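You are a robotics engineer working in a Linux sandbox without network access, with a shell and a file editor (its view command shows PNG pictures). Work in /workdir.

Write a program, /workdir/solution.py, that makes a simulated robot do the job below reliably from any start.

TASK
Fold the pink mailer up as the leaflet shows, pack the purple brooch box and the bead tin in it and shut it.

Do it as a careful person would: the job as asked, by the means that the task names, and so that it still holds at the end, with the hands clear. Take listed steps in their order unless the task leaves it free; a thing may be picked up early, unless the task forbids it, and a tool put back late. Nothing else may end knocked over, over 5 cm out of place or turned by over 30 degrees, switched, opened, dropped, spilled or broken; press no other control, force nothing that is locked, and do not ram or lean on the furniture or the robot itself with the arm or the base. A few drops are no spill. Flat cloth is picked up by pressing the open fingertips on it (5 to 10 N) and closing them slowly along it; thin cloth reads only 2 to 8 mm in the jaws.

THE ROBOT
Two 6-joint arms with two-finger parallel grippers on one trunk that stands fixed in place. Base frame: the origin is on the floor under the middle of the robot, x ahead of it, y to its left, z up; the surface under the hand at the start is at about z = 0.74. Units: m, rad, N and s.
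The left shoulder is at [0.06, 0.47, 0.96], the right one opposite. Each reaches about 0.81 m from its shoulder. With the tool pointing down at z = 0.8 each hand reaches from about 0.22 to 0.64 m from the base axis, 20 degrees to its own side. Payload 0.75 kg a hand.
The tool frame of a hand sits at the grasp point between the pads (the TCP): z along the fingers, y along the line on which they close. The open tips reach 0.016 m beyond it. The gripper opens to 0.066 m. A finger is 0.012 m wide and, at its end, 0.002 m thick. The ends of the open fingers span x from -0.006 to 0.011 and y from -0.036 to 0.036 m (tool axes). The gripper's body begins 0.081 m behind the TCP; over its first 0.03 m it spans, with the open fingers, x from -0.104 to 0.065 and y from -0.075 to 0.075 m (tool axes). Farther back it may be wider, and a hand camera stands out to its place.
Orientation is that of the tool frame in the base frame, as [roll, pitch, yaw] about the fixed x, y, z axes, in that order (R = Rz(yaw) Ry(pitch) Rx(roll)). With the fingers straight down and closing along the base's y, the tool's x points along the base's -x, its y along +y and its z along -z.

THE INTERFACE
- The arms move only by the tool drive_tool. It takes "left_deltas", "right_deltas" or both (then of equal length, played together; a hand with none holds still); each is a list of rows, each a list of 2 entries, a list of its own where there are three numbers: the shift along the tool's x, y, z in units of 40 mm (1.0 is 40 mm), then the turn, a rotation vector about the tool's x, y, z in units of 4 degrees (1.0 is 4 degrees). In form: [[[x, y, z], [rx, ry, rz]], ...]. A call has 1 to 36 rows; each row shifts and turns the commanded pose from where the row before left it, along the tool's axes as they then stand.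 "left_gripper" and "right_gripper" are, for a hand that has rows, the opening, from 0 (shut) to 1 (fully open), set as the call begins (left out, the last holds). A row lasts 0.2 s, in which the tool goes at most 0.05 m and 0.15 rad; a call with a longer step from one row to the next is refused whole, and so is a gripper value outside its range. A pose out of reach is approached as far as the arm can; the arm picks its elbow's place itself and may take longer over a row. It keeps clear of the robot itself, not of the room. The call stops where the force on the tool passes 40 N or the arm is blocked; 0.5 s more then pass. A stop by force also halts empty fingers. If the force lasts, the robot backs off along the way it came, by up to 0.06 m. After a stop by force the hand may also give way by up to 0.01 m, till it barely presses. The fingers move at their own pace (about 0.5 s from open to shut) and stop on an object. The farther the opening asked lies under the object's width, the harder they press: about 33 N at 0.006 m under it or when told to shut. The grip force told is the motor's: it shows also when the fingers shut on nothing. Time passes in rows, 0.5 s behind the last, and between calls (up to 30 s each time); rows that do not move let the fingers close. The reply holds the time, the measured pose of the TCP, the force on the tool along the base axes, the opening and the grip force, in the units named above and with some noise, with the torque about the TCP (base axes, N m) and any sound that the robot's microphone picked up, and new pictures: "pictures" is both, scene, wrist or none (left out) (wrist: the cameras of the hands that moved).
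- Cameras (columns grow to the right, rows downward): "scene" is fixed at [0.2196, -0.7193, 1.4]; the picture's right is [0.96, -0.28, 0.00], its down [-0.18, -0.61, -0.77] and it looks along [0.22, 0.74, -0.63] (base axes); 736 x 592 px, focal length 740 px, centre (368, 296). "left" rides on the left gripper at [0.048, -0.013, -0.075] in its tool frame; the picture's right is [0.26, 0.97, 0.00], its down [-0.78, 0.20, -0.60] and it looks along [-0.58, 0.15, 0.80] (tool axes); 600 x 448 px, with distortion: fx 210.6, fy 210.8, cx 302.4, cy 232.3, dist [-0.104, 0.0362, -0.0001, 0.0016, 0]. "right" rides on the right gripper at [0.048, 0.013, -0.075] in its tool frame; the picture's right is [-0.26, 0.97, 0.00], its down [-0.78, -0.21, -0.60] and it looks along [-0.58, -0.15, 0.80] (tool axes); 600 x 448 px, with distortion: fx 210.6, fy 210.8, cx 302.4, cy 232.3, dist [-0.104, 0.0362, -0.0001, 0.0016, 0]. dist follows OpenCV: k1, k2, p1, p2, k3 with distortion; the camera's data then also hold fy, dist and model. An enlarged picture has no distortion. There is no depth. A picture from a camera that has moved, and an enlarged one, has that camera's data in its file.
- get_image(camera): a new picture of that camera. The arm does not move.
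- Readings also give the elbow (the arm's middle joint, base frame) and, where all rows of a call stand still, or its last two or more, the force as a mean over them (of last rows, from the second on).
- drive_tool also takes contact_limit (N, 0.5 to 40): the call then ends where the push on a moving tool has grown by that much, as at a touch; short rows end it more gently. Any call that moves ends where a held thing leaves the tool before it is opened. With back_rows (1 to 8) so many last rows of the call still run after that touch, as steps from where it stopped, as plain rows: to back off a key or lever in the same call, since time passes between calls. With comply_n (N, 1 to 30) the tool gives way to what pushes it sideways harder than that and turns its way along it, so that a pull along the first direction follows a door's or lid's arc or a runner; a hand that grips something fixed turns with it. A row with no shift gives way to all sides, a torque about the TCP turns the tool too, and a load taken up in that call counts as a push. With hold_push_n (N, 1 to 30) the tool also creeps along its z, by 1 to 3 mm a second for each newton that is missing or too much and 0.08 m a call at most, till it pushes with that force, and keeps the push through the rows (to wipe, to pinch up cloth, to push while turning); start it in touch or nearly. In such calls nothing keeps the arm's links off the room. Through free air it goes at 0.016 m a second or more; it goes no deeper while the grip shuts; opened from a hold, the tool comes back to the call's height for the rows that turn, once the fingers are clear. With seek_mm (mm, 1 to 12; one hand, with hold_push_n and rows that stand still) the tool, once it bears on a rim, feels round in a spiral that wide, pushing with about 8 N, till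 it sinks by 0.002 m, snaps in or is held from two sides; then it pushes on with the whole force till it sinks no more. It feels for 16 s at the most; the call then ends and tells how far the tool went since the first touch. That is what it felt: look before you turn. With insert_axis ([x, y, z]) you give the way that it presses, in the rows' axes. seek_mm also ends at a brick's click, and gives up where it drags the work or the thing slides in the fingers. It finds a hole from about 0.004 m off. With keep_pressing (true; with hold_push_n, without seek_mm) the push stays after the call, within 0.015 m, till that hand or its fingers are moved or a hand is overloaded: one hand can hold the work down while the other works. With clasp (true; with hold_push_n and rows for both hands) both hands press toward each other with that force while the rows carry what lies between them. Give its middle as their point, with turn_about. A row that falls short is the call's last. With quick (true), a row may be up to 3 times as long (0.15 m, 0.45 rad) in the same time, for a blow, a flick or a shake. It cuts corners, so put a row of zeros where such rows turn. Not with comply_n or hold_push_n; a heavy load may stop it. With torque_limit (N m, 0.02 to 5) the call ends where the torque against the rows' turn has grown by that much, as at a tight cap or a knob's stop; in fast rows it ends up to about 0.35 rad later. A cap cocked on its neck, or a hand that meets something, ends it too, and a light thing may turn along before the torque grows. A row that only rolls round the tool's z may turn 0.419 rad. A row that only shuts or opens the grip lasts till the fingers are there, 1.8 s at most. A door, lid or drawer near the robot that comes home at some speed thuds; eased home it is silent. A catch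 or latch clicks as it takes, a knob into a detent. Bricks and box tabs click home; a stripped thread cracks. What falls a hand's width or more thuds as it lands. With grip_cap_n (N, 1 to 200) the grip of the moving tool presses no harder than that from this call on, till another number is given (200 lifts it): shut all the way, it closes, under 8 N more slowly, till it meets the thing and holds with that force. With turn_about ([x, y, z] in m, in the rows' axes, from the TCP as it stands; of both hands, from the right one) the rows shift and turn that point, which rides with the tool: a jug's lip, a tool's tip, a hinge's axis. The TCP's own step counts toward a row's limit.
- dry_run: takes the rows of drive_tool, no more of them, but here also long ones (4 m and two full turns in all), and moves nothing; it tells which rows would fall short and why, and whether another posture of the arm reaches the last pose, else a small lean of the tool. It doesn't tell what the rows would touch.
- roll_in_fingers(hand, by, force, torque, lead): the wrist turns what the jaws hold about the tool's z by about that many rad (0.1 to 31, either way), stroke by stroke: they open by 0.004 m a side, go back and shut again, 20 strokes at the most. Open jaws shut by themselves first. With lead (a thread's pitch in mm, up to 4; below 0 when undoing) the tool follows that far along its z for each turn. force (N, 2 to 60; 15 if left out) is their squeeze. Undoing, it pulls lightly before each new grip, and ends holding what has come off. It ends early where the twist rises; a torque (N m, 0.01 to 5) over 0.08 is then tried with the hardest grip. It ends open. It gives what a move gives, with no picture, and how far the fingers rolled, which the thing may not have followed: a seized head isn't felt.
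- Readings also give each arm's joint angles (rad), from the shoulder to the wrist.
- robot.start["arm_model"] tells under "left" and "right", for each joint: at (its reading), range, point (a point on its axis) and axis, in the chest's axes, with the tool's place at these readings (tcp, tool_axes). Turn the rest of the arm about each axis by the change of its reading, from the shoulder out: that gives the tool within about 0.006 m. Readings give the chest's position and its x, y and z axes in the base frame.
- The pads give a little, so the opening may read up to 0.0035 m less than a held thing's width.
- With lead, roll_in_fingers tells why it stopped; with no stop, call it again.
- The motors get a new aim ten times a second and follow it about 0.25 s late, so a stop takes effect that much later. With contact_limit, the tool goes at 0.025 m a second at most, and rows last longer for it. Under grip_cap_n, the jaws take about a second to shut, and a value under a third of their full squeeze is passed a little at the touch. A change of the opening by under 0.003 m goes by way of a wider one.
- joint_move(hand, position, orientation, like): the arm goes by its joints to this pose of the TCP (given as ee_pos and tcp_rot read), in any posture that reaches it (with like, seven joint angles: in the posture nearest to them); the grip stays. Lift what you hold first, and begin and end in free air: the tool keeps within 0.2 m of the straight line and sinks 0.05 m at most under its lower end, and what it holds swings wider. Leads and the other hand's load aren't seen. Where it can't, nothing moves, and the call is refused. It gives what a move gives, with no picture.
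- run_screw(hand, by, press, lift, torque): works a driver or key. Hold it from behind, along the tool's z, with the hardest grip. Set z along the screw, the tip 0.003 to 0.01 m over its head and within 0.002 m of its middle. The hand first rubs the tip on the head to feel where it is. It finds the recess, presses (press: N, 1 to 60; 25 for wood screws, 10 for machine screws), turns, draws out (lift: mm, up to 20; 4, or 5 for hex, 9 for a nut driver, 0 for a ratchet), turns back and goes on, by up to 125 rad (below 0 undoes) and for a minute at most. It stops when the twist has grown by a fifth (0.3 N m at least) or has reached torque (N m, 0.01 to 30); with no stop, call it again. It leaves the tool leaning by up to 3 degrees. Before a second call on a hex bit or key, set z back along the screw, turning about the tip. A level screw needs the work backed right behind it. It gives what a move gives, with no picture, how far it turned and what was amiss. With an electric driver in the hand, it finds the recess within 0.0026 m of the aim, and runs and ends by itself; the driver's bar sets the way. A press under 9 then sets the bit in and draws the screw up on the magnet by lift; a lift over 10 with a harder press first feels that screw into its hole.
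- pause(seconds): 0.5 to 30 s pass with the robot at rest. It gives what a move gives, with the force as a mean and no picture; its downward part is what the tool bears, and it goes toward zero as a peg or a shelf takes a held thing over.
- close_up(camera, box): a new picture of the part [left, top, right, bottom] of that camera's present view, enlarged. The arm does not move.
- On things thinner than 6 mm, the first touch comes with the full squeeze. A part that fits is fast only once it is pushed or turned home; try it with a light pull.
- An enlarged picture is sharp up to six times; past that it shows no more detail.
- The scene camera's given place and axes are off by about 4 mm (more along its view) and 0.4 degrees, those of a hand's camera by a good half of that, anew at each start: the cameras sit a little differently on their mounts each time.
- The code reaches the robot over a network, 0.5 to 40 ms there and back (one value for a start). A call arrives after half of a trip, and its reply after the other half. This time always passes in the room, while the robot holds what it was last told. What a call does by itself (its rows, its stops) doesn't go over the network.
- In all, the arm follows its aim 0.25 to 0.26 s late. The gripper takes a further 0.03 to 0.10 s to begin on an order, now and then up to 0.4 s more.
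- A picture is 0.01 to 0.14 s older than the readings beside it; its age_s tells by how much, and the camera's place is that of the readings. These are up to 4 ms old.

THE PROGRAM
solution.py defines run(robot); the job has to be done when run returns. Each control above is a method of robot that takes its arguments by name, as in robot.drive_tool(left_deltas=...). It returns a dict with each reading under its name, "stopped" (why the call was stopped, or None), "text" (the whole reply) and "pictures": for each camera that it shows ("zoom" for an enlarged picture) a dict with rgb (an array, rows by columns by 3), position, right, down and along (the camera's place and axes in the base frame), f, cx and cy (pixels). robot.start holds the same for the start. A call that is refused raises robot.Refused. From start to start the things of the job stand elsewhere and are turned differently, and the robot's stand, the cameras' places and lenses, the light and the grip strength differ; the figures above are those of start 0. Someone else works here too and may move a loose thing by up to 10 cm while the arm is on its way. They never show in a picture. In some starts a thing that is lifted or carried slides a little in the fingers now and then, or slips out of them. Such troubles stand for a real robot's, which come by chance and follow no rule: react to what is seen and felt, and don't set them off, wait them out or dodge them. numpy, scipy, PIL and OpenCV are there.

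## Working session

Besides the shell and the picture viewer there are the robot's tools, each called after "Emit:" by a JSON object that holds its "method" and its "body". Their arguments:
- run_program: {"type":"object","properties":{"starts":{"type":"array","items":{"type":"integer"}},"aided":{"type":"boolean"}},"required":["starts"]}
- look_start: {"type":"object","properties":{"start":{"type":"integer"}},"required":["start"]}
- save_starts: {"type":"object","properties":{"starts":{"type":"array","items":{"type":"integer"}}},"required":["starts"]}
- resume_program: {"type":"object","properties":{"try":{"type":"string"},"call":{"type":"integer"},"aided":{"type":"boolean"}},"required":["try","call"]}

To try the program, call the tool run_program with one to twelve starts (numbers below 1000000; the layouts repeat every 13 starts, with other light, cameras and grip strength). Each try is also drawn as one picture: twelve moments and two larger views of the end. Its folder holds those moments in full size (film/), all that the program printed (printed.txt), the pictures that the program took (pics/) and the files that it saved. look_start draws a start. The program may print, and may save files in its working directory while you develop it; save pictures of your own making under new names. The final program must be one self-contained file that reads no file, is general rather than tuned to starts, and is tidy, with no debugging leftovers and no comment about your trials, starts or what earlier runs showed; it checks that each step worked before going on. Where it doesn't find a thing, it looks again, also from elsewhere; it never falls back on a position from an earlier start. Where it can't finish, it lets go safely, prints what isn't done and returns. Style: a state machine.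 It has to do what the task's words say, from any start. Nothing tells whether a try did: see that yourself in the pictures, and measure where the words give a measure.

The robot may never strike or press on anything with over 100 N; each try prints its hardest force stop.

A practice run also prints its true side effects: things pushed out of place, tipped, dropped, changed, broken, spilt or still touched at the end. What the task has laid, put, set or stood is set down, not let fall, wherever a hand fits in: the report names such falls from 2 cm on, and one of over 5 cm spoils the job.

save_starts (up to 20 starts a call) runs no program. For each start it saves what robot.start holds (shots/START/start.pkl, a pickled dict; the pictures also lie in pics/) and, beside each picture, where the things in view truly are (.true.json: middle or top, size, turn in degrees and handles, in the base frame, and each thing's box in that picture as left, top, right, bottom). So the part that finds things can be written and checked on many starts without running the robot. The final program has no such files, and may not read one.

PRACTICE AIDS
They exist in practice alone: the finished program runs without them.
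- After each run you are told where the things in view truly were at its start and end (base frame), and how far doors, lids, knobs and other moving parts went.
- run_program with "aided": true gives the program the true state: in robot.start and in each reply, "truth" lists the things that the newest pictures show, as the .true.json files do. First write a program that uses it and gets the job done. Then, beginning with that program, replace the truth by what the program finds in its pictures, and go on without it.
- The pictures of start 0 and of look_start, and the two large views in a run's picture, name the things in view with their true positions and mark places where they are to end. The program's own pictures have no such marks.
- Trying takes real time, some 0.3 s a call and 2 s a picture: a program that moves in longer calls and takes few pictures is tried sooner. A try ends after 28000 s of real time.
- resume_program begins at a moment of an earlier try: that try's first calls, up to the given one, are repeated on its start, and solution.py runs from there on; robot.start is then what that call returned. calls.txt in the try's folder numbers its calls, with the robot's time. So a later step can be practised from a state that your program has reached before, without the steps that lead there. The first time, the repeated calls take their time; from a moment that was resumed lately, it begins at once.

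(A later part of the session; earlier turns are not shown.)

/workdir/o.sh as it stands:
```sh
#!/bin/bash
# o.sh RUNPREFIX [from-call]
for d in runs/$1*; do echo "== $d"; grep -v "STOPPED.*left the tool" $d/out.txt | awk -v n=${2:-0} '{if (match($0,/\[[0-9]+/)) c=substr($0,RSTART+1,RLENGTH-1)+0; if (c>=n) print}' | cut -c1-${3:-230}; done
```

Emit:
{"method": "run_program", "body": {"starts": [0,1,3,4,6,8,10,11], "aided": true}}

```text
start 0: the program ran to its end; ended at 947 s after 565 calls; force stops 0; side effects: none; picture: runs/076_start0/film.png
truly, at the start (base frame, m): pink mailer middle [0.333, 0.057, 0.741], turned -123.0 degrees; purple brooch box middle [0.285, 0.367, 0.749], turned 43.0 degrees; pink mailer inside top [0.337, 0.055, 0.743], turned -123.0 degrees; bead tin middle [0.316, -0.266, 0.748], turned -38.0 degrees; pink mailer right back ear middle [0.343, -0.095, 0.741], turned to 0.0 degrees (shut 90.0, open 0.0); pink mailer left inner wall middle [0.44, 0.222, 0.741], turned to 0.0 degrees (shut 90.0, open 0.0); pink mailer left wall top middle [0.422, 0.194, 0.741], turned to 0.0 degrees (shut 90.0, open 0.0); pink mailer right outer wall middle [0.263, -0.051, 0.741], turned to 0.0 degrees (shut 90.0, open 0.0); pink mailer right wall top middle [0.245, -0.079, 0.741], turned to 0.0 degrees (shut 90.0, open 0.0); pink mailer left outer wall middle [0.404, 0.166, 0.741], turned to 0.0 degrees (shut 90.0, open 0.0); pink mailer right lid wing middle [0.428, -0.135, 0.741], turned to 0.0 degrees (shut 90.0, open 0.0); pink mailer back wall middle [0.411, 0.007, 0.741], turned to -0.0 degrees (shut 90.0, open 0.0); pink mailer right inner wall middle [0.227, -0.107, 0.741], turned to 0.0 degrees (shut 90.0, open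 0.0); pink mailer left front ear middle [0.324, 0.209, 0.741], turned to -0.0 degrees (shut 90.0, open 0.0); pink mailer lid middle [0.487, -0.042, 0.741], turned to -0.0 degrees (shut 90.0, open 0.0); pink mailer right front ear middle [0.191, 0.004, 0.741], turned to -0.0 degrees (shut 90.0, open 0.0)
truly, at the end (base frame, m): pink mailer middle [0.432, -0.009, 0.741], turned -89.0 degrees; purple brooch box middle [0.403, 0.393, 0.749], turned 0.0 degrees; pink mailer inside top [0.436, -0.009, 0.743], turned -89.0 degrees; bead tin middle [0.4, -0.399, 0.748], turned -1.0 degrees; pink mailer left wall top middle [0.43, 0.086, 0.803], turned to 79.3 degrees (shut 90.0, open 0.0); pink mailer right front ear middle [0.397, -0.11, 0.773], turned to 79.8 degrees (shut 90.0, open 0.0); pink mailer left front ear middle [0.393, 0.085, 0.773], turned to 89.5 degrees (shut 90.0, open 0.0); pink mailer right lid wing middle [0.51, -0.117, 0.863], turned to -0.3 degrees (shut 90.0, open 0.0); pink mailer left lid wing middle [0.504, 0.102, 0.863], turned to 0.6 degrees (shut 90.0, open 0.0); pink mailer left outer wall middle [0.43, 0.089, 0.772], turned to 89.6 degrees (shut 90.0, open 0.0); pink mailer left inner wall middle [0.43, 0.082, 0.774], turned to 99.9 degrees (shut 90.0, open 0.0); pink mailer front wall middle [0.368, -0.011, 0.772], turned to 83.8 degrees (shut 90.0, open 0.0); pink mailer tuck flap middle [0.517, -0.007, 0.948], turned to 0.1 degrees (shut 90.0, open 0.0); pink mailer right back ear middle [0.472, -0.107, 0.773], turned to 81.1 degrees (shut 90.0, open 0.0); pink mailer left back ear middle [0.468, 0.087, 0.773], turned to 89.5 degrees (shut 90.0, open 0.0); pink mailer right outer wall middle [0.435, -0.138, 0.742], turned to 0.0 degrees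 (shut 90.0, open 0.0)
truly, parts that move: pink mailer right back ear turns from 90 (shut) to 0 (open) degrees: 0 at the start, -37.9 to 141.9 on the way, 81.1 at the end; pink mailer left inner wall turns from 90 (shut) to 0 (open) degrees: 0 at the start, -0.7 to 116.9 on the way, 99.9 at the end; pink mailer left wall top turns from 90 (shut) to 0 (open) degrees: 0 at the start, -0.7 to 79.9 on the way, 79.3 at the end; pink mailer right outer wall turns from 90 (shut) to 0 (open) degrees: 0 at the start, -0.1 to 0.9 on the way, 0 at the end; pink mailer right wall top turns from 90 (shut) to 0 (open) degrees: 0 at the start, -0.6 to 0 on the way, -0.2 at the end; pink mailer left outer wall turns from 90 (shut) to 0 (open) degrees: 0 at the start, -0.5 to 92 on the way, 89.6 at the end; pink mailer right lid wing turns from 90 (shut) to 0 (open) degrees: 0 at the start, -0.4 to 0.3 on the way, -0.3 at the end; pink mailer back wall turns from 90 (shut) to 0 (open) degrees: -0 at the start, -0.1 to 150.7 on the way, 83.9 at the end
Trying to raise the back wall: the wing is not between the jaws.

start 1: the program ran to its end; ended at 424 s after 272 calls; force stops 0; side effects: none; picture: runs/076_start1/film.png
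truly, at the start (base frame, m): pink mailer middle [0.315, 0.084, 0.741], turned -72.0 degrees; purple brooch box middle [0.475, 0.369, 0.749], turned -166.0 degrees; pink mailer inside top [0.319, 0.085, 0.743], turned -72.0 degrees; bead tin middle [0.326, -0.308, 0.748], turned -28.0 degrees; pink mailer left back ear middle [0.365, 0.228, 0.741], turned to 0.0 degrees (shut 90.0, open 0.0); pink mailer left outer wall middle [0.276, 0.207, 0.741], turned to 0.0 degrees (shut 90.0, open 0.0); pink mailer left wall top middle [0.266, 0.239, 0.741], turned to 0.0 degrees (shut 90.0, open 0.0); pink mailer left lid wing middle [0.457, 0.243, 0.741], turned to 0.0 degrees (shut 90.0, open 0.0); pink mailer back wall middle [0.403, 0.111, 0.741], turned to -0.0 degrees (shut 90.0, open 0.0); pink mailer left inner wall middle [0.256, 0.271, 0.741], turned to 0.0 degrees (shut 90.0, open 0.0); pink mailer right wall top middle [0.364, -0.072, 0.741], turned to 0.0 degrees (shut 90.0, open 0.0); pink mailer right inner wall middle [0.374, -0.103, 0.741], turned to 0.0 degrees (shut 90.0, open 0.0); pink mailer lid middle [0.489, 0.139, 0.741], turned to -0.0 degrees (shut 90.0, open 0.0); pink mailer right outer wall middle [0.354, -0.039, 0.741], turned to 0.0 degrees (shut 90.0, open 0.0); pink mailer right front ear middle [0.266, -0.06, 0.741], turned to -0.0 degrees (shut 90.0, open 0.0); pink mailer left front ear middle [0.192, 0.173, 0.741], turned to -0.0 degrees (shut 90.0, open 0.0)
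truly, at the end (base frame, m): pink mailer middle [0.427, 0.0, 0.741], turned -90.0 degrees; purple brooch box middle [0.475, 0.369, 0.749], turned -166.0 degrees; pink mailer inside top [0.431, 0.0, 0.743], turned -90.0 degrees; bead tin middle [0.403, -0.394, 0.748], turned 0.0 degrees; pink mailer left front ear middle [0.337, 0.123, 0.742], turned to 1.0 degrees (shut 90.0, open 0.0); pink mailer right front ear middle [0.336, -0.122, 0.742], turned to 0.5 degrees (shut 90.0, open 0.0); pink mailer right lid wing middle [0.511, -0.11, 0.861], turned to 0.2 degrees (shut 90.0, open 0.0); pink mailer left lid wing middle [0.513, 0.11, 0.861], turned to -1.5 degrees (shut 90.0, open 0.0); pink mailer left outer wall middle [0.427, 0.129, 0.742], turned to 0.0 degrees (shut 90.0, open 0.0); pink mailer right outer wall middle [0.426, -0.129, 0.742], turned to 0.0 degrees (shut 90.0, open 0.0); pink mailer left wall top middle [0.427, 0.163, 0.742], turned to -0.1 degrees (shut 90.0, open 0.0); pink mailer right wall top middle [0.426, -0.162, 0.742], turned to -0.1 degrees (shut 90.0, open 0.0); pink mailer left inner wall middle [0.428, 0.197, 0.742], turned to 0.1 degrees (shut 90.0, open 0.0); pink mailer right inner wall middle [0.426, -0.196, 0.742], turned to 0.1 degrees (shut 90.0, open 0.0); pink mailer tuck flap middle [0.528, 0.0, 0.945], turned to 0.2 degrees (shut 90.0, open 0.0); pink mailer front wall middle [0.335, 0.001, 0.742], turned to 0.1 degrees (shut 90.0, open 0.0)
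truly, parts that move: pink mailer left back ear turns from 90 (shut) to 0 (open) degrees: 0 at the start, -51.7 to 0.1 on the way, -20.7 at the end; pink mailer left outer wall turns from 90 (shut) to 0 (open) degrees: 0 at the start, 0 to 3.5 on the way, 0 at the end; pink mailer left wall top turns from 90 (shut) to 0 (open) degrees: 0 at the start, -0.2 to 0 on the way, -0.1 at the end; pink mailer left lid wing turns from 90 (shut) to 0 (open) degrees: 0 at the start, -11.8 to 34 on the way, -1.5 at the end; pink mailer back wall turns from 90 (shut) to 0 (open) degrees: -0 at the start, -0.1 to 154.6 on the way, 78.7 at the end; pink mailer left inner wall turns from 90 (shut) to 0 (open) degrees: 0 at the start, 0 to 0.2 on the way, 0.1 at the end; pink mailer right wall top turns from 90 (shut) to 0 (open) degrees: 0 at the start, -0.1 to 0 on the way, -0.1 at the end; pink mailer right inner wall turns from 90 (shut) to 0 (open) degrees: 0 at the start, 0 to 0.1 on the way, 0.1 at the end

start 3: the program ran to its end; ended at 1166 s after 703 calls; force stops 0; side effects: none; picture: runs/076_start3/film.png
truly, at the start (base frame, m): pink mailer middle [0.298, 0.054, 0.741], turned -85.0 degrees; purple brooch box middle [0.242, 0.352, 0.749], turned -39.0 degrees; pink mailer inside top [0.302, 0.055, 0.743], turned -85.0 degrees; bead tin middle [0.284, -0.28, 0.748], turned 73.0 degrees; pink mailer left back ear middle [0.378, 0.184, 0.741], turned to 0.0 degrees (shut 90.0, open 0.0); pink mailer right outer wall middle [0.31, -0.074, 0.741], turned to 0.0 degrees (shut 90.0, open 0.0); pink mailer right wall top middle [0.313, -0.108, 0.741], turned to 0.0 degrees (shut 90.0, open 0.0); pink mailer left outer wall middle [0.287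, 0.183, 0.741], turned to 0.0 degrees (shut 90.0, open 0.0); pink mailer right back ear middle [0.4, -0.06, 0.741], turned to 0.0 degrees (shut 90.0, open 0.0); pink mailer left wall top middle [0.284, 0.216, 0.741], turned to 0.0 degrees (shut 90.0, open 0.0); pink mailer right inner wall middle [0.316, -0.141, 0.741], turned to 0.0 degrees (shut 90.0, open 0.0); pink mailer left lid wing middle [0.471, 0.18, 0.741], turned to 0.0 degrees (shut 90.0, open 0.0); pink mailer left inner wall middle [0.281, 0.25, 0.741], turned to 0.0 degrees (shut 90.0, open 0.0); pink mailer back wall middle [0.39, 0.062, 0.741], turned to -0.0 degrees (shut 90.0, open 0.0); pink mailer right front ear middle [0.219, -0.076, 0.741], turned to -0.0 degrees (shut 90.0, open 0.0); pink mailer lid middle [0.48, 0.071, 0.741], turned to -0.0 degrees (shut 90.0, open 0.0)
truly, at the end (base frame, m): pink mailer middle [0.378, -0.001, 0.741], turned -88.0 degrees; pink mailer right wall top middle [0.381, -0.096, 0.803], turned to 76.2 degrees (shut 90.0, open 0.0); pink mailer left wall top middle [0.374, 0.094, 0.803], turned to 80.7 degrees (shut 90.0, open 0.0); pink mailer right front ear middle [0.344, -0.098, 0.773], turned to 89.5 degrees (shut 90.0, open 0.0); pink mailer left front ear middle [0.337, 0.092, 0.773], turned to 89.5 degrees (shut 90.0, open 0.0); pink mailer right lid wing middle [0.381, -0.088, 0.778], turned to 91.5 degrees (shut 90.0, open 0.0); pink mailer right inner wall middle [0.381, -0.093, 0.774], turned to 102.9 degrees (shut 90.0, open 0.0); pink mailer right outer wall middle [0.381, -0.1, 0.772], turned to 89.7 degrees (shut 90.0, open 0.0); pink mailer left lid wing middle [0.374, 0.085, 0.778], turned to 93.0 degrees (shut 90.0, open 0.0); pink mailer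 left outer wall middle [0.374, 0.097, 0.772], turned to 89.6 degrees (shut 90.0, open 0.0); pink mailer left inner wall middle [0.374, 0.09, 0.774], turned to 98.5 degrees (shut 90.0, open 0.0); pink mailer front wall middle [0.313, -0.004, 0.772], turned to 84.0 degrees (shut 90.0, open 0.0); pink mailer lid middle [0.378, -0.001, 0.8], turned to 91.1 degrees (shut 90.0, open 0.0); pink mailer tuck flap middle [0.319, -0.003, 0.771], turned to 88.3 degrees (shut 90.0, open 0.0); pink mailer back wall middle [0.438, 0.001, 0.772], turned to 91.1 degrees (shut 90.0, open 0.0)
truly, parts that move: pink mailer left back ear turns from 90 (shut) to 0 (open) degrees: 0 at the start, -28.3 to 142.1 on the way, 89.6 at the end; pink mailer right outer wall turns from 90 (shut) to 0 (open) degrees: 0 at the start, -0.1 to 90.9 on the way, 89.7 at the end; pink mailer right wall top turns from 90 (shut) to 0 (open) degrees: 0 at the start, -0.2 to 80.3 on the way, 76.2 at the end; pink mailer left outer wall turns from 90 (shut) to 0 (open) degrees: 0 at the start, -0.3 to 91.9 on the way, 89.6 at the end; pink mailer right back ear turns from 90 (shut) to 0 (open) degrees: 0 at the start, -28.3 to 147.4 on the way, 89.6 at the end; pink mailer left wall top turns from 90 (shut) to 0 (open) degrees: 0 at the start, -0.2 to 81.2 on the way, 80.7 at the end; pink mailer right inner wall turns from 90 (shut) to 0 (open) degrees: 0 at the start, 0 to 132.4 on the way, 102.9 at the end; pink mailer left lid wing turns from 90 (shut) to 0 (open) degrees: 0 at the start, -10.7 to 163.9 on the way, 93 at the end

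start 4: the program ran to its end; ended at 891 s after 531 calls; force stops 0; side effects: none; picture: runs/076_start4/film.png
truly, at the start (base frame, m): pink mailer middle [0.295, 0.099, 0.741], turned -100.0 degrees; purple brooch box middle [0.475, 0.299, 0.749], turned -45.0 degrees; pink mailer inside top [0.299, 0.098, 0.743], turned -100.0 degrees; bead tin middle [0.43, -0.227, 0.748], turned 126.0 degrees; pink mailer right back ear middle [0.364, -0.037, 0.741], turned to 0.0 degrees (shut 90.0, open 0.0); pink mailer right outer wall middle [0.274, -0.028, 0.741], turned to 0.0 degrees (shut 90.0, open 0.0); pink mailer right wall top middle [0.268, -0.062, 0.741], turned to 0.0 degrees (shut 90.0, open 0.0); pink mailer left back ear middle [0.405, 0.204, 0.741], turned to 0.0 degrees (shut 90.0, open 0.0); pink mailer right inner wall middle [0.262, -0.094, 0.741], turned to 0.0 degrees (shut 90.0, open 0.0); pink mailer right lid wing middle [0.458, -0.04, 0.741], turned to 0.0 degrees (shut 90.0, open 0.0); pink mailer left inner wall middle [0.328, 0.292, 0.741], turned to 0.0 degrees (shut 90.0, open 0.0); pink mailer left lid wing middle [0.495, 0.176, 0.741], turned to 0.0 degrees (shut 90.0, open 0.0); pink mailer left wall top middle [0.323, 0.259, 0.741], turned to 0.0 degrees (shut 90.0, open 0.0); pink mailer back wall middle [0.386, 0.083, 0.741], turned to -0.0 degrees (shut 90.0, open 0.0); pink mailer left outer wall middle [0.317, 0.226, 0.741], turned to 0.0 degrees (shut 90.0, open 0.0); pink mailer lid middle [0.475, 0.068, 0.741], turned to -0.0 degrees (shut 90.0, open 0.0)
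truly, at the end (base frame, m): pink mailer middle [0.428, 0.002, 0.741], turned -86.0 degrees; purple brooch box middle [0.397, 0.438, 0.749], turned 180.0 degrees; pink mailer inside top [0.432, 0.002, 0.743], turned -86.0 degrees; bead tin middle [0.402, -0.397, 0.748], turned 0.0 degrees; pink mailer left wall top middle [0.421, 0.097, 0.803], turned to 79.5 degrees (shut 90.0, open 0.0); pink mailer left front ear middle [0.384, 0.094, 0.773], turned to 89.5 degrees (shut 90.0, open 0.0); pink mailer right front ear middle [0.398, -0.101, 0.773], turned to 78.4 degrees (shut 90.0, open 0.0); pink mailer right lid wing middle [0.511, -0.102, 0.863], turned to -0.7 degrees (shut 90.0, open 0.0); pink mailer left lid wing middle [0.494, 0.116, 0.863], turned to 1.4 degrees (shut 90.0, open 0.0); pink mailer left outer wall middle [0.421, 0.1, 0.772], turned to 89.6 degrees (shut 90.0, open 0.0); pink mailer left inner wall middle [0.421, 0.093, 0.774], turned to 99.7 degrees (shut 90.0, open 0.0); pink mailer front wall middle [0.364, -0.003, 0.772], turned to 83.9 degrees (shut 90.0, open 0.0); pink mailer tuck flap middle [0.512, 0.008, 0.948], turned to 0.1 degrees (shut 90.0, open 0.0); pink mailer right back ear middle [0.473, -0.094, 0.773], turned to 82.6 degrees (shut 90.0, open 0.0); pink mailer left back ear middle [0.458, 0.099, 0.773], turned to 89.5 degrees (shut 90.0, open 0.0); pink mailer right outer wall middle [0.438, -0.127, 0.742], turned to 0.5 degrees (shut 90.0, open 0.0)
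truly, parts that move: pink mailer right back ear turns from 90 (shut) to 0 (open) degrees: 0 at the start, -26.4 to 144.7 on the way, 82.6 at the end; pink mailer right outer wall turns from 90 (shut) to 0 (open) degrees: 0 at the start, 0 to 1.8 on the way, 0.5 at the end; pink mailer right wall top turns from 90 (shut) to 0 (open) degrees: 0 at the start, -0.6 to 0 on the way, -0.4 at the end; pink mailer left back ear turns from 90 (shut) to 0 (open) degrees: 0 at the start, -26.4 to 141.6 on the way, 89.5 at the end; pink mailer right inner wall turns from 90 (shut) to 0 (open) degrees: 0 at the start, -0.6 to 0.1 on the way, -0.6 at the end; pink mailer right lid wing turns from 90 (shut) to 0 (open) degrees: 0 at the start, -1.1 to 1.5 on the way, -0.7 at the end; pink mailer left inner wall turns from 90 (shut) to 0 (open) degrees: 0 at the start, 0 to 124.1 on the way, 99.7 at the end; pink mailer left lid wing turns from 90 (shut) to 0 (open) degrees: 0 at the start, -10.9 to 37.5 on the way, 1.4 at the end
Trying to move the things clear of the blank: the brooch box is not square between the jaws.

start 6: the program ran to its end; ended at 979 s after 580 calls; force stops 0; side effects: none; picture: runs/076_start6/film.png
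truly, at the start (base frame, m): pink mailer middle [0.29, 0.059, 0.741], turned -68.0 degrees; purple brooch box middle [0.451, 0.473, 0.749], turned -35.0 degrees; pink mailer inside top [0.294, 0.06, 0.743], turned -68.0 degrees; bead tin middle [0.528, -0.284, 0.748], turned -44.0 degrees; pink mailer left back ear middle [0.329, 0.206, 0.741], turned to 0.0 degrees (shut 90.0, open 0.0); pink mailer left lid wing middle [0.42, 0.228, 0.741], turned to 0.0 degrees (shut 90.0, open 0.0); pink mailer right front ear middle [0.251, -0.088, 0.741], turned to -0.0 degrees (shut 90.0, open 0.0); pink mailer right outer wall middle [0.338, -0.061, 0.741], turned to 0.0 degrees (shut 90.0, open 0.0); pink mailer left outer wall middle [0.242, 0.179, 0.741], turned to 0.0 degrees (shut 90.0, open 0.0); pink mailer left wall top middle [0.23, 0.21, 0.741], turned to 0.0 degrees (shut 90.0, open 0.0); pink mailer right wall top middle [0.35, -0.093, 0.741], turned to 0.0 degrees (shut 90.0, open 0.0); pink mailer left inner wall middle [0.217, 0.241, 0.741], turned to 0.0 degrees (shut 90.0, open 0.0); pink mailer right inner wall middle [0.362, -0.124, 0.741], turned to 0.0 degrees (shut 90.0, open 0.0); pink mailer back wall middle [0.376, 0.093, 0.741], turned to -0.0 degrees (shut 90.0, open 0.0); pink mailer front wall middle [0.205, 0.025, 0.741], turned to 0.0 degrees (shut 90.0, open 0.0); pink mailer lid middle [0.459, 0.126, 0.741], turned to -0.0 degrees (shut 90.0, open 0.0)
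truly, at the end (base frame, m): pink mailer middle [0.383, 0.007, 0.741], turned -92.0 degrees; pink mailer left wall top middle [0.385, 0.102, 0.803], turned to 78.2 degrees (shut 90.0, open 0.0); pink mailer right wall top middle [0.38, -0.088, 0.803], turned to 74.9 degrees (shut 90.0, open 0.0); pink mailer left front ear middle [0.348, 0.103, 0.774], turned to 89.6 degrees (shut 90.0, open 0.0); pink mailer right front ear middle [0.343, -0.087, 0.774], turned to 89.5 degrees (shut 90.0, open 0.0); pink mailer left lid wing middle [0.385, 0.094, 0.778], turned to 89.9 degrees (shut 90.0, open 0.0); pink mailer left inner wall middle [0.385, 0.099, 0.774], turned to 101.0 degrees (shut 90.0, open 0.0); pink mailer left outer wall middle [0.385, 0.106, 0.772], turned to 89.7 degrees (shut 90.0, open 0.0); pink mailer right lid wing middle [0.38, -0.079, 0.778], turned to 92.1 degrees (shut 90.0, open 0.0); pink mailer right inner wall middle [0.38, -0.084, 0.774], turned to 104.2 degrees (shut 90.0, open 0.0); pink mailer right outer wall middle [0.38, -0.091, 0.772], turned to 89.7 degrees (shut 90.0, open 0.0); pink mailer front wall middle [0.318, 0.009, 0.772], turned to 83.7 degrees (shut 90.0, open 0.0); pink mailer lid middle [0.383, 0.007, 0.8], turned to 91.0 degrees (shut 90.0, open 0.0); pink mailer tuck flap middle [0.324, 0.009, 0.771], turned to 88.5 degrees (shut 90.0, open 0.0); pink mailer back wall middle [0.444, 0.006, 0.772], turned to 91.3 degrees (shut 90.0, open 0.0)
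truly, parts that move: pink mailer left back ear turns from 90 (shut) to 0 (open) degrees: 0 at the start, -47.8 to 143.1 on the way, 89.6 at the end; pink mailer left lid wing turns from 90 (shut) to 0 (open) degrees: 0 at the start, -11.8 to 159.9 on the way, 89.9 at the end; pink mailer right front ear turns from 90 (shut) to 0 (open) degrees: -0 at the start, -58.5 to 140.9 on the way, 89.5 at the end; pink mailer right outer wall turns from 90 (shut) to 0 (open) degrees: 0 at the start, -0.1 to 90.5 on the way, 89.7 at the end; pink mailer left outer wall turns from 90 (shut) to 0 (open) degrees: 0 at the start, -0.1 to 91.2 on the way, 89.7 at the end; pink mailer left wall top turns from 90 (shut) to 0 (open) degrees: 0 at the start, -0.3 to 79.5 on the way, 78.2 at the end; pink mailer right wall top turns from 90 (shut) to 0 (open) degrees: 0 at the start, -0.1 to 79.8 on the way, 74.9 at the end; pink mailer left inner wall turns from 90 (shut) to 0 (open) degrees: 0 at the start, -0.1 to 130.4 on the way, 101 at the end

start 8: the program ran to its end; ended at 358 s after 213 calls; force stops 0; side effects: none; picture: runs/076_start8/film.png
truly, at the start (base frame, m): pink mailer middle [0.348, 0.129, 0.741], turned -94.0 degrees; purple brooch box middle [0.313, 0.414, 0.749], turned -3.0 degrees; pink mailer inside top [0.352, 0.128, 0.743], turned -94.0 degrees; bead tin middle [0.401, -0.297, 0.748], turned 77.0 degrees; pink mailer right wall top middle [0.337, -0.034, 0.741], turned to 0.0 degrees (shut 90.0, open 0.0); pink mailer right outer wall middle [0.339, 0.0, 0.741], turned to 0.0 degrees (shut 90.0, open 0.0); pink mailer right inner wall middle [0.335, -0.067, 0.741], turned to 0.0 degrees (shut 90.0, open 0.0); pink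 mailer left back ear middle [0.446, 0.245, 0.741], turned to 0.0 degrees (shut 90.0, open 0.0); pink mailer right back ear middle [0.43, 0.001, 0.741], turned to 0.0 degrees (shut 90.0, open 0.0); pink mailer left inner wall middle [0.36, 0.324, 0.741], turned to 0.0 degrees (shut 90.0, open 0.0); pink mailer left wall top middle [0.358, 0.291, 0.741], turned to 0.0 degrees (shut 90.0, open 0.0); pink mailer right front ear middle [0.249, 0.012, 0.741], turned to -0.0 degrees (shut 90.0, open 0.0); pink mailer left lid wing middle [0.538, 0.226, 0.741], turned to 0.0 degrees (shut 90.0, open 0.0); pink mailer left outer wall middle [0.356, 0.257, 0.741], turned to 0.0 degrees (shut 90.0, open 0.0); pink mailer back wall middle [0.44, 0.123, 0.741], turned to -0.0 degrees (shut 90.0, open 0.0); pink mailer right lid wing middle [0.524, 0.007, 0.741], turned to 0.0 degrees (shut 90.0, open 0.0)
truly, at the end (base frame, m): pink mailer middle [0.313, -0.001, 0.742], turned -91.0 degrees; purple brooch box middle [0.409, 0.485, 0.749], turned -1.0 degrees; pink mailer inside top [0.317, -0.001, 0.743], turned -91.0 degrees; bead tin middle [0.401, -0.4, 0.748], turned 179.0 degrees; pink mailer right front ear middle [0.22, -0.122, 0.742], turned to 0.1 degrees (shut 90.0, open 0.0); pink mailer left front ear middle [0.224, 0.123, 0.742], turned to 0.1 degrees (shut 90.0, open 0.0); pink mailer right outer wall middle [0.311, -0.13, 0.742], turned to 0.1 degrees (shut 90.0, open 0.0); pink mailer right wall top middle [0.311, -0.164, 0.742], turned to -0.1 degrees (shut 90.0, open 0.0); pink mailer right inner wall middle [0.31, -0.197, 0.742], turned to 0.1 degrees (shut 90.0, open 0.0); pink mailer left outer wall middle [0.314, 0.128, 0.742], turned to 0.0 degrees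 (shut 90.0, open 0.0); pink mailer left wall top middle [0.315, 0.162, 0.742], turned to -0.1 degrees (shut 90.0, open 0.0); pink mailer left inner wall middle [0.315, 0.195, 0.742], turned to 0.1 degrees (shut 90.0, open 0.0); pink mailer front wall middle [0.221, 0.0, 0.742], turned to 0.1 degrees (shut 90.0, open 0.0); pink mailer right back ear middle [0.402, -0.124, 0.742], turned to 0.1 degrees (shut 90.0, open 0.0); pink mailer left back ear middle [0.405, 0.12, 0.742], turned to 0.1 degrees (shut 90.0, open 0.0); pink mailer back wall middle [0.405, -0.002, 0.742], turned to -0.0 degrees (shut 90.0, open 0.0)
truly, parts that move: pink mailer right wall top turns from 90 (shut) to 0 (open) degrees: 0 at the start, -0.1 to 0 on the way, -0.1 at the end; pink mailer right outer wall turns from 90 (shut) to 0 (open) degrees: 0 at the start, -0.1 to 0.1 on the way, 0.1 at the end; pink mailer right inner wall turns from 90 (shut) to 0 (open) degrees: 0 at the start, 0 to 0.1 on the way, 0.1 at the end; pink mailer left back ear turns from 90 (shut) to 0 (open) degrees: 0 at the start, 0 to 0.1 on the way, 0.1 at the end; pink mailer right back ear turns from 90 (shut) to 0 (open) degrees: 0 at the start, 0 to 0.1 on the way, 0.1 at the end; pink mailer left inner wall turns from 90 (shut) to 0 (open) degrees: 0 at the start, 0 to 0.3 on the way, 0.1 at the end; pink mailer left wall top turns from 90 (shut) to 0 (open) degrees: 0 at the start, -0.3 to 0 on the way, -0.1 at the end; pink mailer right front ear turns from 90 (shut) to 0 (open) degrees: -0 at the start, -0 to 0.1 on the way, 0.1 at the end
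Trying to raise the back wall: the wing is not between the jaws.
Trying to raise the back wall: the wing is not between the jaws.
Trying to raise the back wall: the wing is not between the jaws.

start 10: the program ran to its end; ended at 1254 s after 759 calls; force stops 1, the hardest at 40 N; side effects: none; picture: runs/076_start10/film.png
truly, at the start (base frame, m): pink mailer middle [0.345, 0.169, 0.741], turned -97.0 degrees; purple brooch box middle [0.458, 0.47, 0.749], turned 156.0 degrees; pink mailer inside top [0.349, 0.168, 0.743], turned -97.0 degrees; bead tin middle [0.489, -0.223, 0.748], turned 153.0 degrees; pink mailer right inner wall middle [0.322, -0.026, 0.741], turned to 0.0 degrees (shut 90.0, open 0.0); pink mailer right wall top middle [0.326, 0.007, 0.741], turned to 0.0 degrees (shut 90.0, open 0.0); pink mailer right outer wall middle [0.33, 0.04, 0.741], turned to 0.0 degrees (shut 90.0, open 0.0); pink mailer right front ear middle [0.241, 0.058, 0.741], turned to -0.0 degrees (shut 90.0, open 0.0); pink mailer left outer wall middle [0.36, 0.297, 0.741], turned to 0.0 degrees (shut 90.0, open 0.0); pink mailer left wall top middle [0.364, 0.33, 0.741], turned to 0.0 degrees (shut 90.0, open 0.0); pink mailer left inner wall middle [0.368, 0.363, 0.741], turned to 0.0 degrees (shut 90.0, open 0.0); pink mailer right back ear middle [0.421, 0.037, 0.741], turned to 0.0 degrees (shut 90.0, open 0.0); pink mailer left back ear middle [0.449, 0.28, 0.741], turned to 0.0 degrees (shut 90.0, open 0.0); pink mailer left front ear middle [0.269, 0.301, 0.741], turned to -0.0 degrees (shut 90.0, open 0.0); pink mailer front wall middle [0.254, 0.179, 0.741], turned to 0.0 degrees (shut 90.0, open 0.0); pink mailer back wall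 middle [0.437, 0.158, 0.741], turned to -0.0 degrees (shut 90.0, open 0.0)
truly, at the end (base frame, m): pink mailer middle [0.377, 0.002, 0.741], turned -90.0 degrees; pink mailer left wall top middle [0.376, 0.097, 0.803], turned to 88.3 degrees (shut 90.0, open 0.0); pink mailer right wall top middle [0.378, -0.094, 0.803], turned to 77.3 degrees (shut 90.0, open 0.0); pink mailer left front ear middle [0.339, 0.096, 0.773], turned to 89.5 degrees (shut 90.0, open 0.0); pink mailer right front ear middle [0.341, -0.094, 0.773], turned to 89.5 degrees (shut 90.0, open 0.0); pink mailer left lid wing middle [0.377, 0.088, 0.778], turned to 92.8 degrees (shut 90.0, open 0.0); pink mailer left outer wall middle [0.376, 0.1, 0.772], turned to 89.5 degrees (shut 90.0, open 0.0); pink mailer right lid wing middle [0.378, -0.085, 0.778], turned to 91.7 degrees (shut 90.0, open 0.0); pink mailer left inner wall middle [0.376, 0.093, 0.773], turned to 91.0 degrees (shut 90.0, open 0.0); pink mailer right outer wall middle [0.378, -0.097, 0.772], turned to 89.7 degrees (shut 90.0, open 0.0); pink mailer right inner wall middle [0.378, -0.09, 0.774], turned to 101.8 degrees (shut 90.0, open 0.0); pink mailer front wall middle [0.313, 0.001, 0.772], turned to 84.5 degrees (shut 90.0, open 0.0); pink mailer lid middle [0.377, 0.002, 0.8], turned to 91.0 degrees (shut 90.0, open 0.0); pink mailer tuck flap middle [0.318, 0.001, 0.771], turned to 88.5 degrees (shut 90.0, open 0.0)
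truly, parts that move: pink mailer right inner wall turns from 90 (shut) to 0 (open) degrees: 0 at the start, 0 to 110.5 on the way, 101.8 at the end; pink mailer right wall top turns from 90 (shut) to 0 (open) degrees: 0 at the start, -0.1 to 84 on the way, 77.3 at the end; pink mailer right outer wall turns from 90 (shut) to 0 (open) degrees: 0 at the start, -0.1 to 90.4 on the way, 89.7 at the end; pink mailer right front ear turns from 90 (shut) to 0 (open) degrees: -0 at the start, -55.6 to 138.7 on the way, 89.5 at the end; pink mailer left outer wall turns from 90 (shut) to 0 (open) degrees: 0 at the start, 0 to 91.1 on the way, 89.5 at the end; pink mailer left wall top turns from 90 (shut) to 0 (open) degrees: 0 at the start, -0.2 to 89.4 on the way, 88.3 at the end; pink mailer left inner wall turns from 90 (shut) to 0 (open) degrees: 0 at the start, 0 to 111.1 on the way, 91 at the end; pink mailer right back ear turns from 90 (shut) to 0 (open) degrees: 0 at the start, -46.2 to 145.1 on the way, 89.6 at the end
Trying to roll the side walls over the ears: stopped in row 3 (right hand): the force on the tool passed its limit at 40 N (the readings are from after the stop); the commanded pose is now the measured one.

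start 11: the program ran to its end; ended at 1089 s after 680 calls; force stops 0; side effects: none; picture: runs/076_start11/film.png
truly, at the start (base frame, m): pink mailer middle [0.304, 0.0, 0.741], turned -88.0 degrees; purple brooch box middle [0.402, 0.331, 0.749], turned -103.0 degrees; pink mailer inside top [0.308, 0.001, 0.743], turned -88.0 degrees; bead tin middle [0.474, -0.226, 0.748], turned 56.0 degrees; pink mailer right outer wall middle [0.31, -0.128, 0.741], turned to 0.0 degrees (shut 90.0, open 0.0); pink mailer right wall top middle [0.311, -0.162, 0.741], turned to 0.0 degrees (shut 90.0, open 0.0); pink mailer right back ear middle [0.4, -0.118, 0.741], turned to 0.0 degrees (shut 90.0, open 0.0); pink mailer right inner wall middle [0.313, -0.196, 0.741], turned to 0.0 degrees (shut 90.0, open 0.0); pink mailer right front ear middle [0.219, -0.126, 0.741], turned to -0.0 degrees (shut 90.0, open 0.0); pink mailer left back ear middle [0.39, 0.126, 0.741], turned to 0.0 degrees (shut 90.0, open 0.0); pink mailer left inner wall middle [0.296, 0.196, 0.741], turned to 0.0 degrees (shut 90.0, open 0.0); pink mailer left wall top middle [0.297, 0.163, 0.741], turned to 0.0 degrees (shut 90.0, open 0.0); pink mailer back wall middle [0.397, 0.004, 0.741], turned to -0.0 degrees (shut 90.0, open 0.0); pink mailer left outer wall middle [0.299, 0.129, 0.741], turned to 0.0 degrees (shut 90.0, open 0.0); pink mailer right lid wing middle [0.493, -0.101, 0.741], turned to 0.0 degrees (shut 90.0, open 0.0); pink mailer front wall middle [0.213, -0.004, 0.741], turned to 0.0 degrees (shut 90.0, open 0.0)
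truly, at the end (base frame, m): pink mailer middle [0.376, 0.005, 0.741], turned -91.0 degrees; purple brooch box middle [0.376, 0.041, 0.752], turned -2.0 degrees; pink mailer inside top [0.38, 0.005, 0.743], turned -91.0 degrees; bead tin middle [0.371, -0.023, 0.751], turned -1.0 degrees; pink mailer tuck flap middle [0.311, 0.007, 0.866], turned to 43.2 degrees (shut 90.0, open 0.0); pink mailer right lid wing middle [0.372, -0.081, 0.818], turned to 92.2 degrees (shut 90.0, open 0.0); pink mailer left lid wing middle [0.375, 0.092, 0.818], turned to 90.3 degrees (shut 90.0, open 0.0); pink mailer right wall top middle [0.374, -0.09, 0.803], turned to 75.3 degrees (shut 90.0, open 0.0); pink mailer left wall top middle [0.377, 0.101, 0.803], turned to 74.5 degrees (shut 90.0, open 0.0); pink mailer right inner wall middle [0.374, -0.086, 0.774], turned to 103.8 degrees (shut 90.0, open 0.0); pink mailer right outer wall middle [0.374, -0.093, 0.772], turned to 89.7 degrees (shut 90.0, open 0.0); pink mailer lid middle [0.387, 0.005, 0.836], turned to 54.8 degrees (shut 90.0, open 0.0); pink mailer left inner wall middle [0.377, 0.097, 0.774], turned to 104.6 degrees (shut 90.0, open 0.0); pink mailer left outer wall middle [0.378, 0.104, 0.772], turned to 89.8 degrees (shut 90.0, open 0.0); pink mailer front wall middle [0.315, 0.006, 0.772], turned to 91.3 degrees (shut 90.0, open 0.0); pink mailer back wall middle [0.437, 0.004, 0.772], turned to 90.9 degrees (shut 90.0, open 0.0)
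truly, parts that move: pink mailer right outer wall turns from 90 (shut) to 0 (open) degrees: 0 at the start, -0.1 to 91.5 on the way, 89.7 at the end; pink mailer right wall top turns from 90 (shut) to 0 (open) degrees: 0 at the start, -0.5 to 79.4 on the way, 75.3 at the end; pink mailer right back ear turns from 90 (shut) to 0 (open) degrees: 0 at the start, -33.6 to 144.4 on the way, 89.6 at the end; pink mailer right inner wall turns from 90 (shut) to 0 (open) degrees: 0 at the start, 0 to 130.8 on the way, 103.8 at the end; pink mailer right front ear turns from 90 (shut) to 0 (open) degrees: -0 at the start, -30.7 to 144.1 on the way, 89.6 at the end; pink mailer left back ear turns from 90 (shut) to 0 (open) degrees: 0 at the start, -33.6 to 141.2 on the way, 89.6 at the end; pink mailer left inner wall turns from 90 (shut) to 0 (open) degrees: 0 at the start, -0.1 to 128.5 on the way, 104.6 at the end; pink mailer left wall top turns from 90 (shut) to 0 (open) degrees: 0 at the start, -0.1 to 79.5 on the way, 74.5 at the end
Trying to pack the brooch box and the bead tin: the brooch box is not to be seen.
Trying to pack the brooch box and the bead tin: the brooch box is not to be seen.
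```

```bash
cd /workdir; for s in 0 4; do ./o.sh 076_start$s 0 170 | grep -A3 -E "FLAP 1" | grep -v "^--" | head -16; done; ./o.sh 076_start1 0 170 | tail -22; ./o.sh 076_start8 0 170 | tail -14
```

```text
[475 802s] FLAP 1 @35:01
 [486 824s] pried dM[2 -0 -0] liw=100 lwt=79 |l [-20 -9 1] e[3.9 -2.9 -0.1] w0 |r [192 -3 58] e[0.3 1.2 -0 ] w66
 [491 830s] under dM[0 -0 1] liw=100 lwt=79 |l [-22 -9 1] e[2 -3.1 -0.1] w0 |r [183 -5 30] e[-2.3 -0.6 0.1] w66
 [493 834s] up dM[0 -0 1] liw=100 lwt=79 |l [-22 -9 1] e[1.9 -3 -0.1] w0 |r [75 -6 135] e[-3.4 -1.8 0.9] w66
[505 850s] FLAP 1 @36:34
 [516 872s] pried dM[-0 -0 0] liw=100 lwt=79 |l [-22 -9 1] e[2.4 -2.5 -0.6] w0 |r [191 -4 58] e[-0.2 -0.2 -0 ] w66
 [521 878s] under dM[-0 -0 0] liw=100 lwt=79 |l [-22 -9 1] e[2.1 -2.7 -0.6] w0 |r [185 -4 31] e[-0.4 -0.2 0.5] w66
 [523 883s] up dM[-0 -0 0] liw=100 lwt=79 |l [-22 -9 1] e[2.1 -2.7 -0.7] w0 |r [76 -6 135] e[-3.2 -2.1 1.3] w66
[535 899s] FLAP 1 @38:05
 [546 920s] pried dM[1 1 0] liw=100 lwt=79 |l [-21 -10 1] e[3.4 -3.7 -0.4] w0 |r [192 -3 57] e[0.9 0.7 -0.5] w66
 [551 926s] under dM[-1 1 0] liw=100 lwt=79 |l [-22 -10 1] e[2.3 -3.7 -0.5] w0 |r [183 -5 30] e[-2.2 -0.5 0.1] w66
 [553 931s] up dM[-1 1 0] liw=100 lwt=79 |l [-22 -10 1] e[2.3 -3.8 -0.4] w0 |r [75 -5 135] e[-3.7 -1.4 1.1] w66
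[565 947s] FLAP 1 @39:36
halted
[441 746s] FLAP 1 @33:34
 [452 768s] pried dM[-2 0 1] lwt=80 |l [-21 -9 3] e[3.3 -3.3 -0.6] w0 |r [193 -0 59] e[1.7 3.9 0.6] w66
 [457 774s] under dM[-2 0 1] lwt=80 |l [-21 -9 3] e[2.8 -3.4 -0.6] w0 |r [185 -2 32] e[-0.3 1.7 1.7] w66
 [459 778s] up dM[-2 -1 1] lwt=80 |l [-21 -10 3] e[2.5 -3.6 -0.6] w0 |r [75 -4 135] e[-3.8 -0.4 1.1] w66
[471 795s] FLAP 1 @35:05
 [482 816s] pried dM[-1 -0 1] lwt=80 |l [-19 -11 3] e[4.7 -4.7 -0.4] w0 |r [193 -2 60] e[1.2 1.8 2 ] w66
 [487 822s] under dM[-2 -1 1] lwt=80 |l [-21 -11 3] e[3.1 -5.4 -0.4] w0 |r [185 -1 33] e[0.1 3.2 2.2] w66
 [489 827s] up dM[-2 -1 1] lwt=80 |l [-21 -11 3] e[3.2 -5.5 -0.3] w0 |r [76 -4 137] e[-2.9 0.5 2.5] w66
[501 843s] FLAP 1 @36:37
 [512 864s] pried dM[-1 -0 0] lwt=80 |l [-20 -11 3] e[3.7 -4.8 -0.1] w0 |r [192 1 59] e[1.1 4.8 1.1] w66
 [517 871s] under dM[-1 -1 0] lwt=80 |l [-21 -11 3] e[3 -5.2 -0.5] w0 |r [185 -1 34] e[0.3 2.9 3.1] w66
 [519 875s] up dM[-1 -1 0] lwt=80 |l [-21 -11 3] e[3 -5.2 -0.4] w0 |r [76 -4 137] e[-2.9 -0.2 2.7] w66
[531 891s] FLAP 1 @38:07
halted
 [589 974s] 70 dM[-1 1 1] bw=91 l=23 liw=104 lwt=75 rlw=92 rwt=76 tf=67 |l [-94 -25 63] e[0.2 -3.1 -0.5] w0 |r [16 9 158] e[-4.4 -3.4 -1.8] w61
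 [591 975s] 58 dM[-0 1 1] bw=91 l=36 liw=104 lwt=75 riw=104 rlw=92 rwt=76 tf=72 |l [-95 -25 63] e[-0.3 -3.1 -0.3] w0 |r [16 -12 142] e[-3.8 -5.7 -1.7] w57
 [593 977s] 47 dM[-0 1 1] bw=91 l=48 liw=104 lwt=75 riw=104 rlw=92 rwt=76 tf=80 |l [-95 -25 63] e[-0.2 -3.1 -0.4] w0 |r [16 -25 124] e[-4.3 -6.8 -2 ] w54
 [595 979s] 38 dM[-0 1 1] bw=91 l=58 liw=104 lwt=75 rlw=92 rwt=76 tf=90 |l [-95 -25 63] e[-0.3 -3 -0.4] w0 |r [15 -33 106] e[-4.7 -8.6 -4.9] w49
 [597 980s] 32 dM[-0 1 1] bw=91 l=64 liw=104 lwt=75 rlw=92 rwt=76 tf=92 |l [-95 -25 63] e[-0.3 -2.9 -0.4] w0 |r [15 -38 96] e[-5 -11 -3.8] w46
 [599 981s] 26 dM[-0 2 1] bw=91 l=64 liw=104 lwt=75 rlw=92 rwt=76 tf=92 |l [-95 -25 63] e[-0.1 -2.6 -0.6] w0 |r [13 -41 93] e[-6.9 -10.3 2.6] w46
 [601 983s] 20 dM[-0 2 1] bw=91 fw=88 l=64 liw=104 lwt=75 rlw=92 rwt=76 tf=96 |l [-95 -24 63] e[-0.2 -2.2 -0.7] w0 |r [13 -39 91] e[-7.1 -4.6 11 ] w48
 [603 985s] turned dM[-0 2 1] bw=89 fw=91 l=80 liw=104 lwt=75 rlw=92 rwt=75 tf=55 |l [-94 -24 63] e[0.2 -2.3 -0.6] w0 |r [18 -42 83] e[-1.6 -1.8 -4.1] w48
 [605 987s] down dM[-0 3 1] bw=91 fw=91 l=88 liw=104 lwt=75 rlw=92 rwt=75 tf=36 |l [-94 -24 63] e[0.1 -2 -0.7] w0 |r [19 -43 71] e[-1.2 -0.4 3.8] w46
 [608 997s] free dM[-1 3 1] bw=91 fw=91 l=55 liw=104 lwt=75 rlw=92 rwt=75 tf=43 |l [-95 -24 63] e[-0 -1.7 -0.6] w0 |r [18 -42 127] e[-1.7 0.6 -2.8] w48
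 [618 1007s] look [380 5 -91] q96 err[-0.5 0.5 0.4] fw=91 bw=91 l=55 tf=43 llw=98(90!) rlw=94
 [618 1007s] packed brooch box [-40 -19 3] -0.44
[618 1007s] PACK brooch box @41:31
!! Trying to pack the brooch box and the bead tin: the brooch box is not to be seen.
 [649 1048s] look [380 5 -91] q98 err[-0.5 0.4 0.5] llw=108(90!) rlw=98(92!)
 [649 1048s] packed brooch box [-40 -19 3] -0.44
[649 1048s] PACK brooch box @42:27
!! Trying to pack the brooch box and the bead tin: the brooch box is not to be seen.
 [680 1089s] look [380 5 -91] q98 err[-0.4 0.5 0.5] llw=119(90!) rlw=101(92!)
 [680 1089s] packed brooch box [-22 6 3] -0.42
[680 1089s] PACK brooch box @43:22
halted
 [125 210s] look [316 17 -89] q96 err[-0.1 -0.1 -0.1]
[125 210s] PLACE 306 @22:28
 [134 229s] slid dM[-3 4 1] |l [-197 -0 1] e[-4.2 0.9 -0.6] w0 |r [196 -1 3] e[-0.6 0.6 -0.1] w0
 [143 240s] look [310 2 -90] q96 err[0.1 0.3 0.6]
[143 240s] BACK_WALL @22:55
 [163 278s] gripped dM[0 0 -0] |l [-100 195 11] e[1.1 -2.9 -0.7] w0 |r [60 201 28] e[0.3 2.5 -2.5] w0
!! Trying to raise the back wall: the wing is not between the jaws.
 [178 298s] look [310 3 -90] q96 err[0.8 0.4 -0.1]
[178 298s] BACK_WALL @23:48
 [198 336s] gripped dM[1 -1 -0] |l [-102 194 12] e[-0.8 -3.5 -0.3] w0 |r [60 200 26] e[-0.1 2.1 -4.3] w0
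!! Trying to raise the back wall: the wing is not between the jaws.
 [213 357s] look [309 2 -91] q96 err[0.5 0.1 0.1]
[213 357s] BACK_WALL @24:39
halted
```

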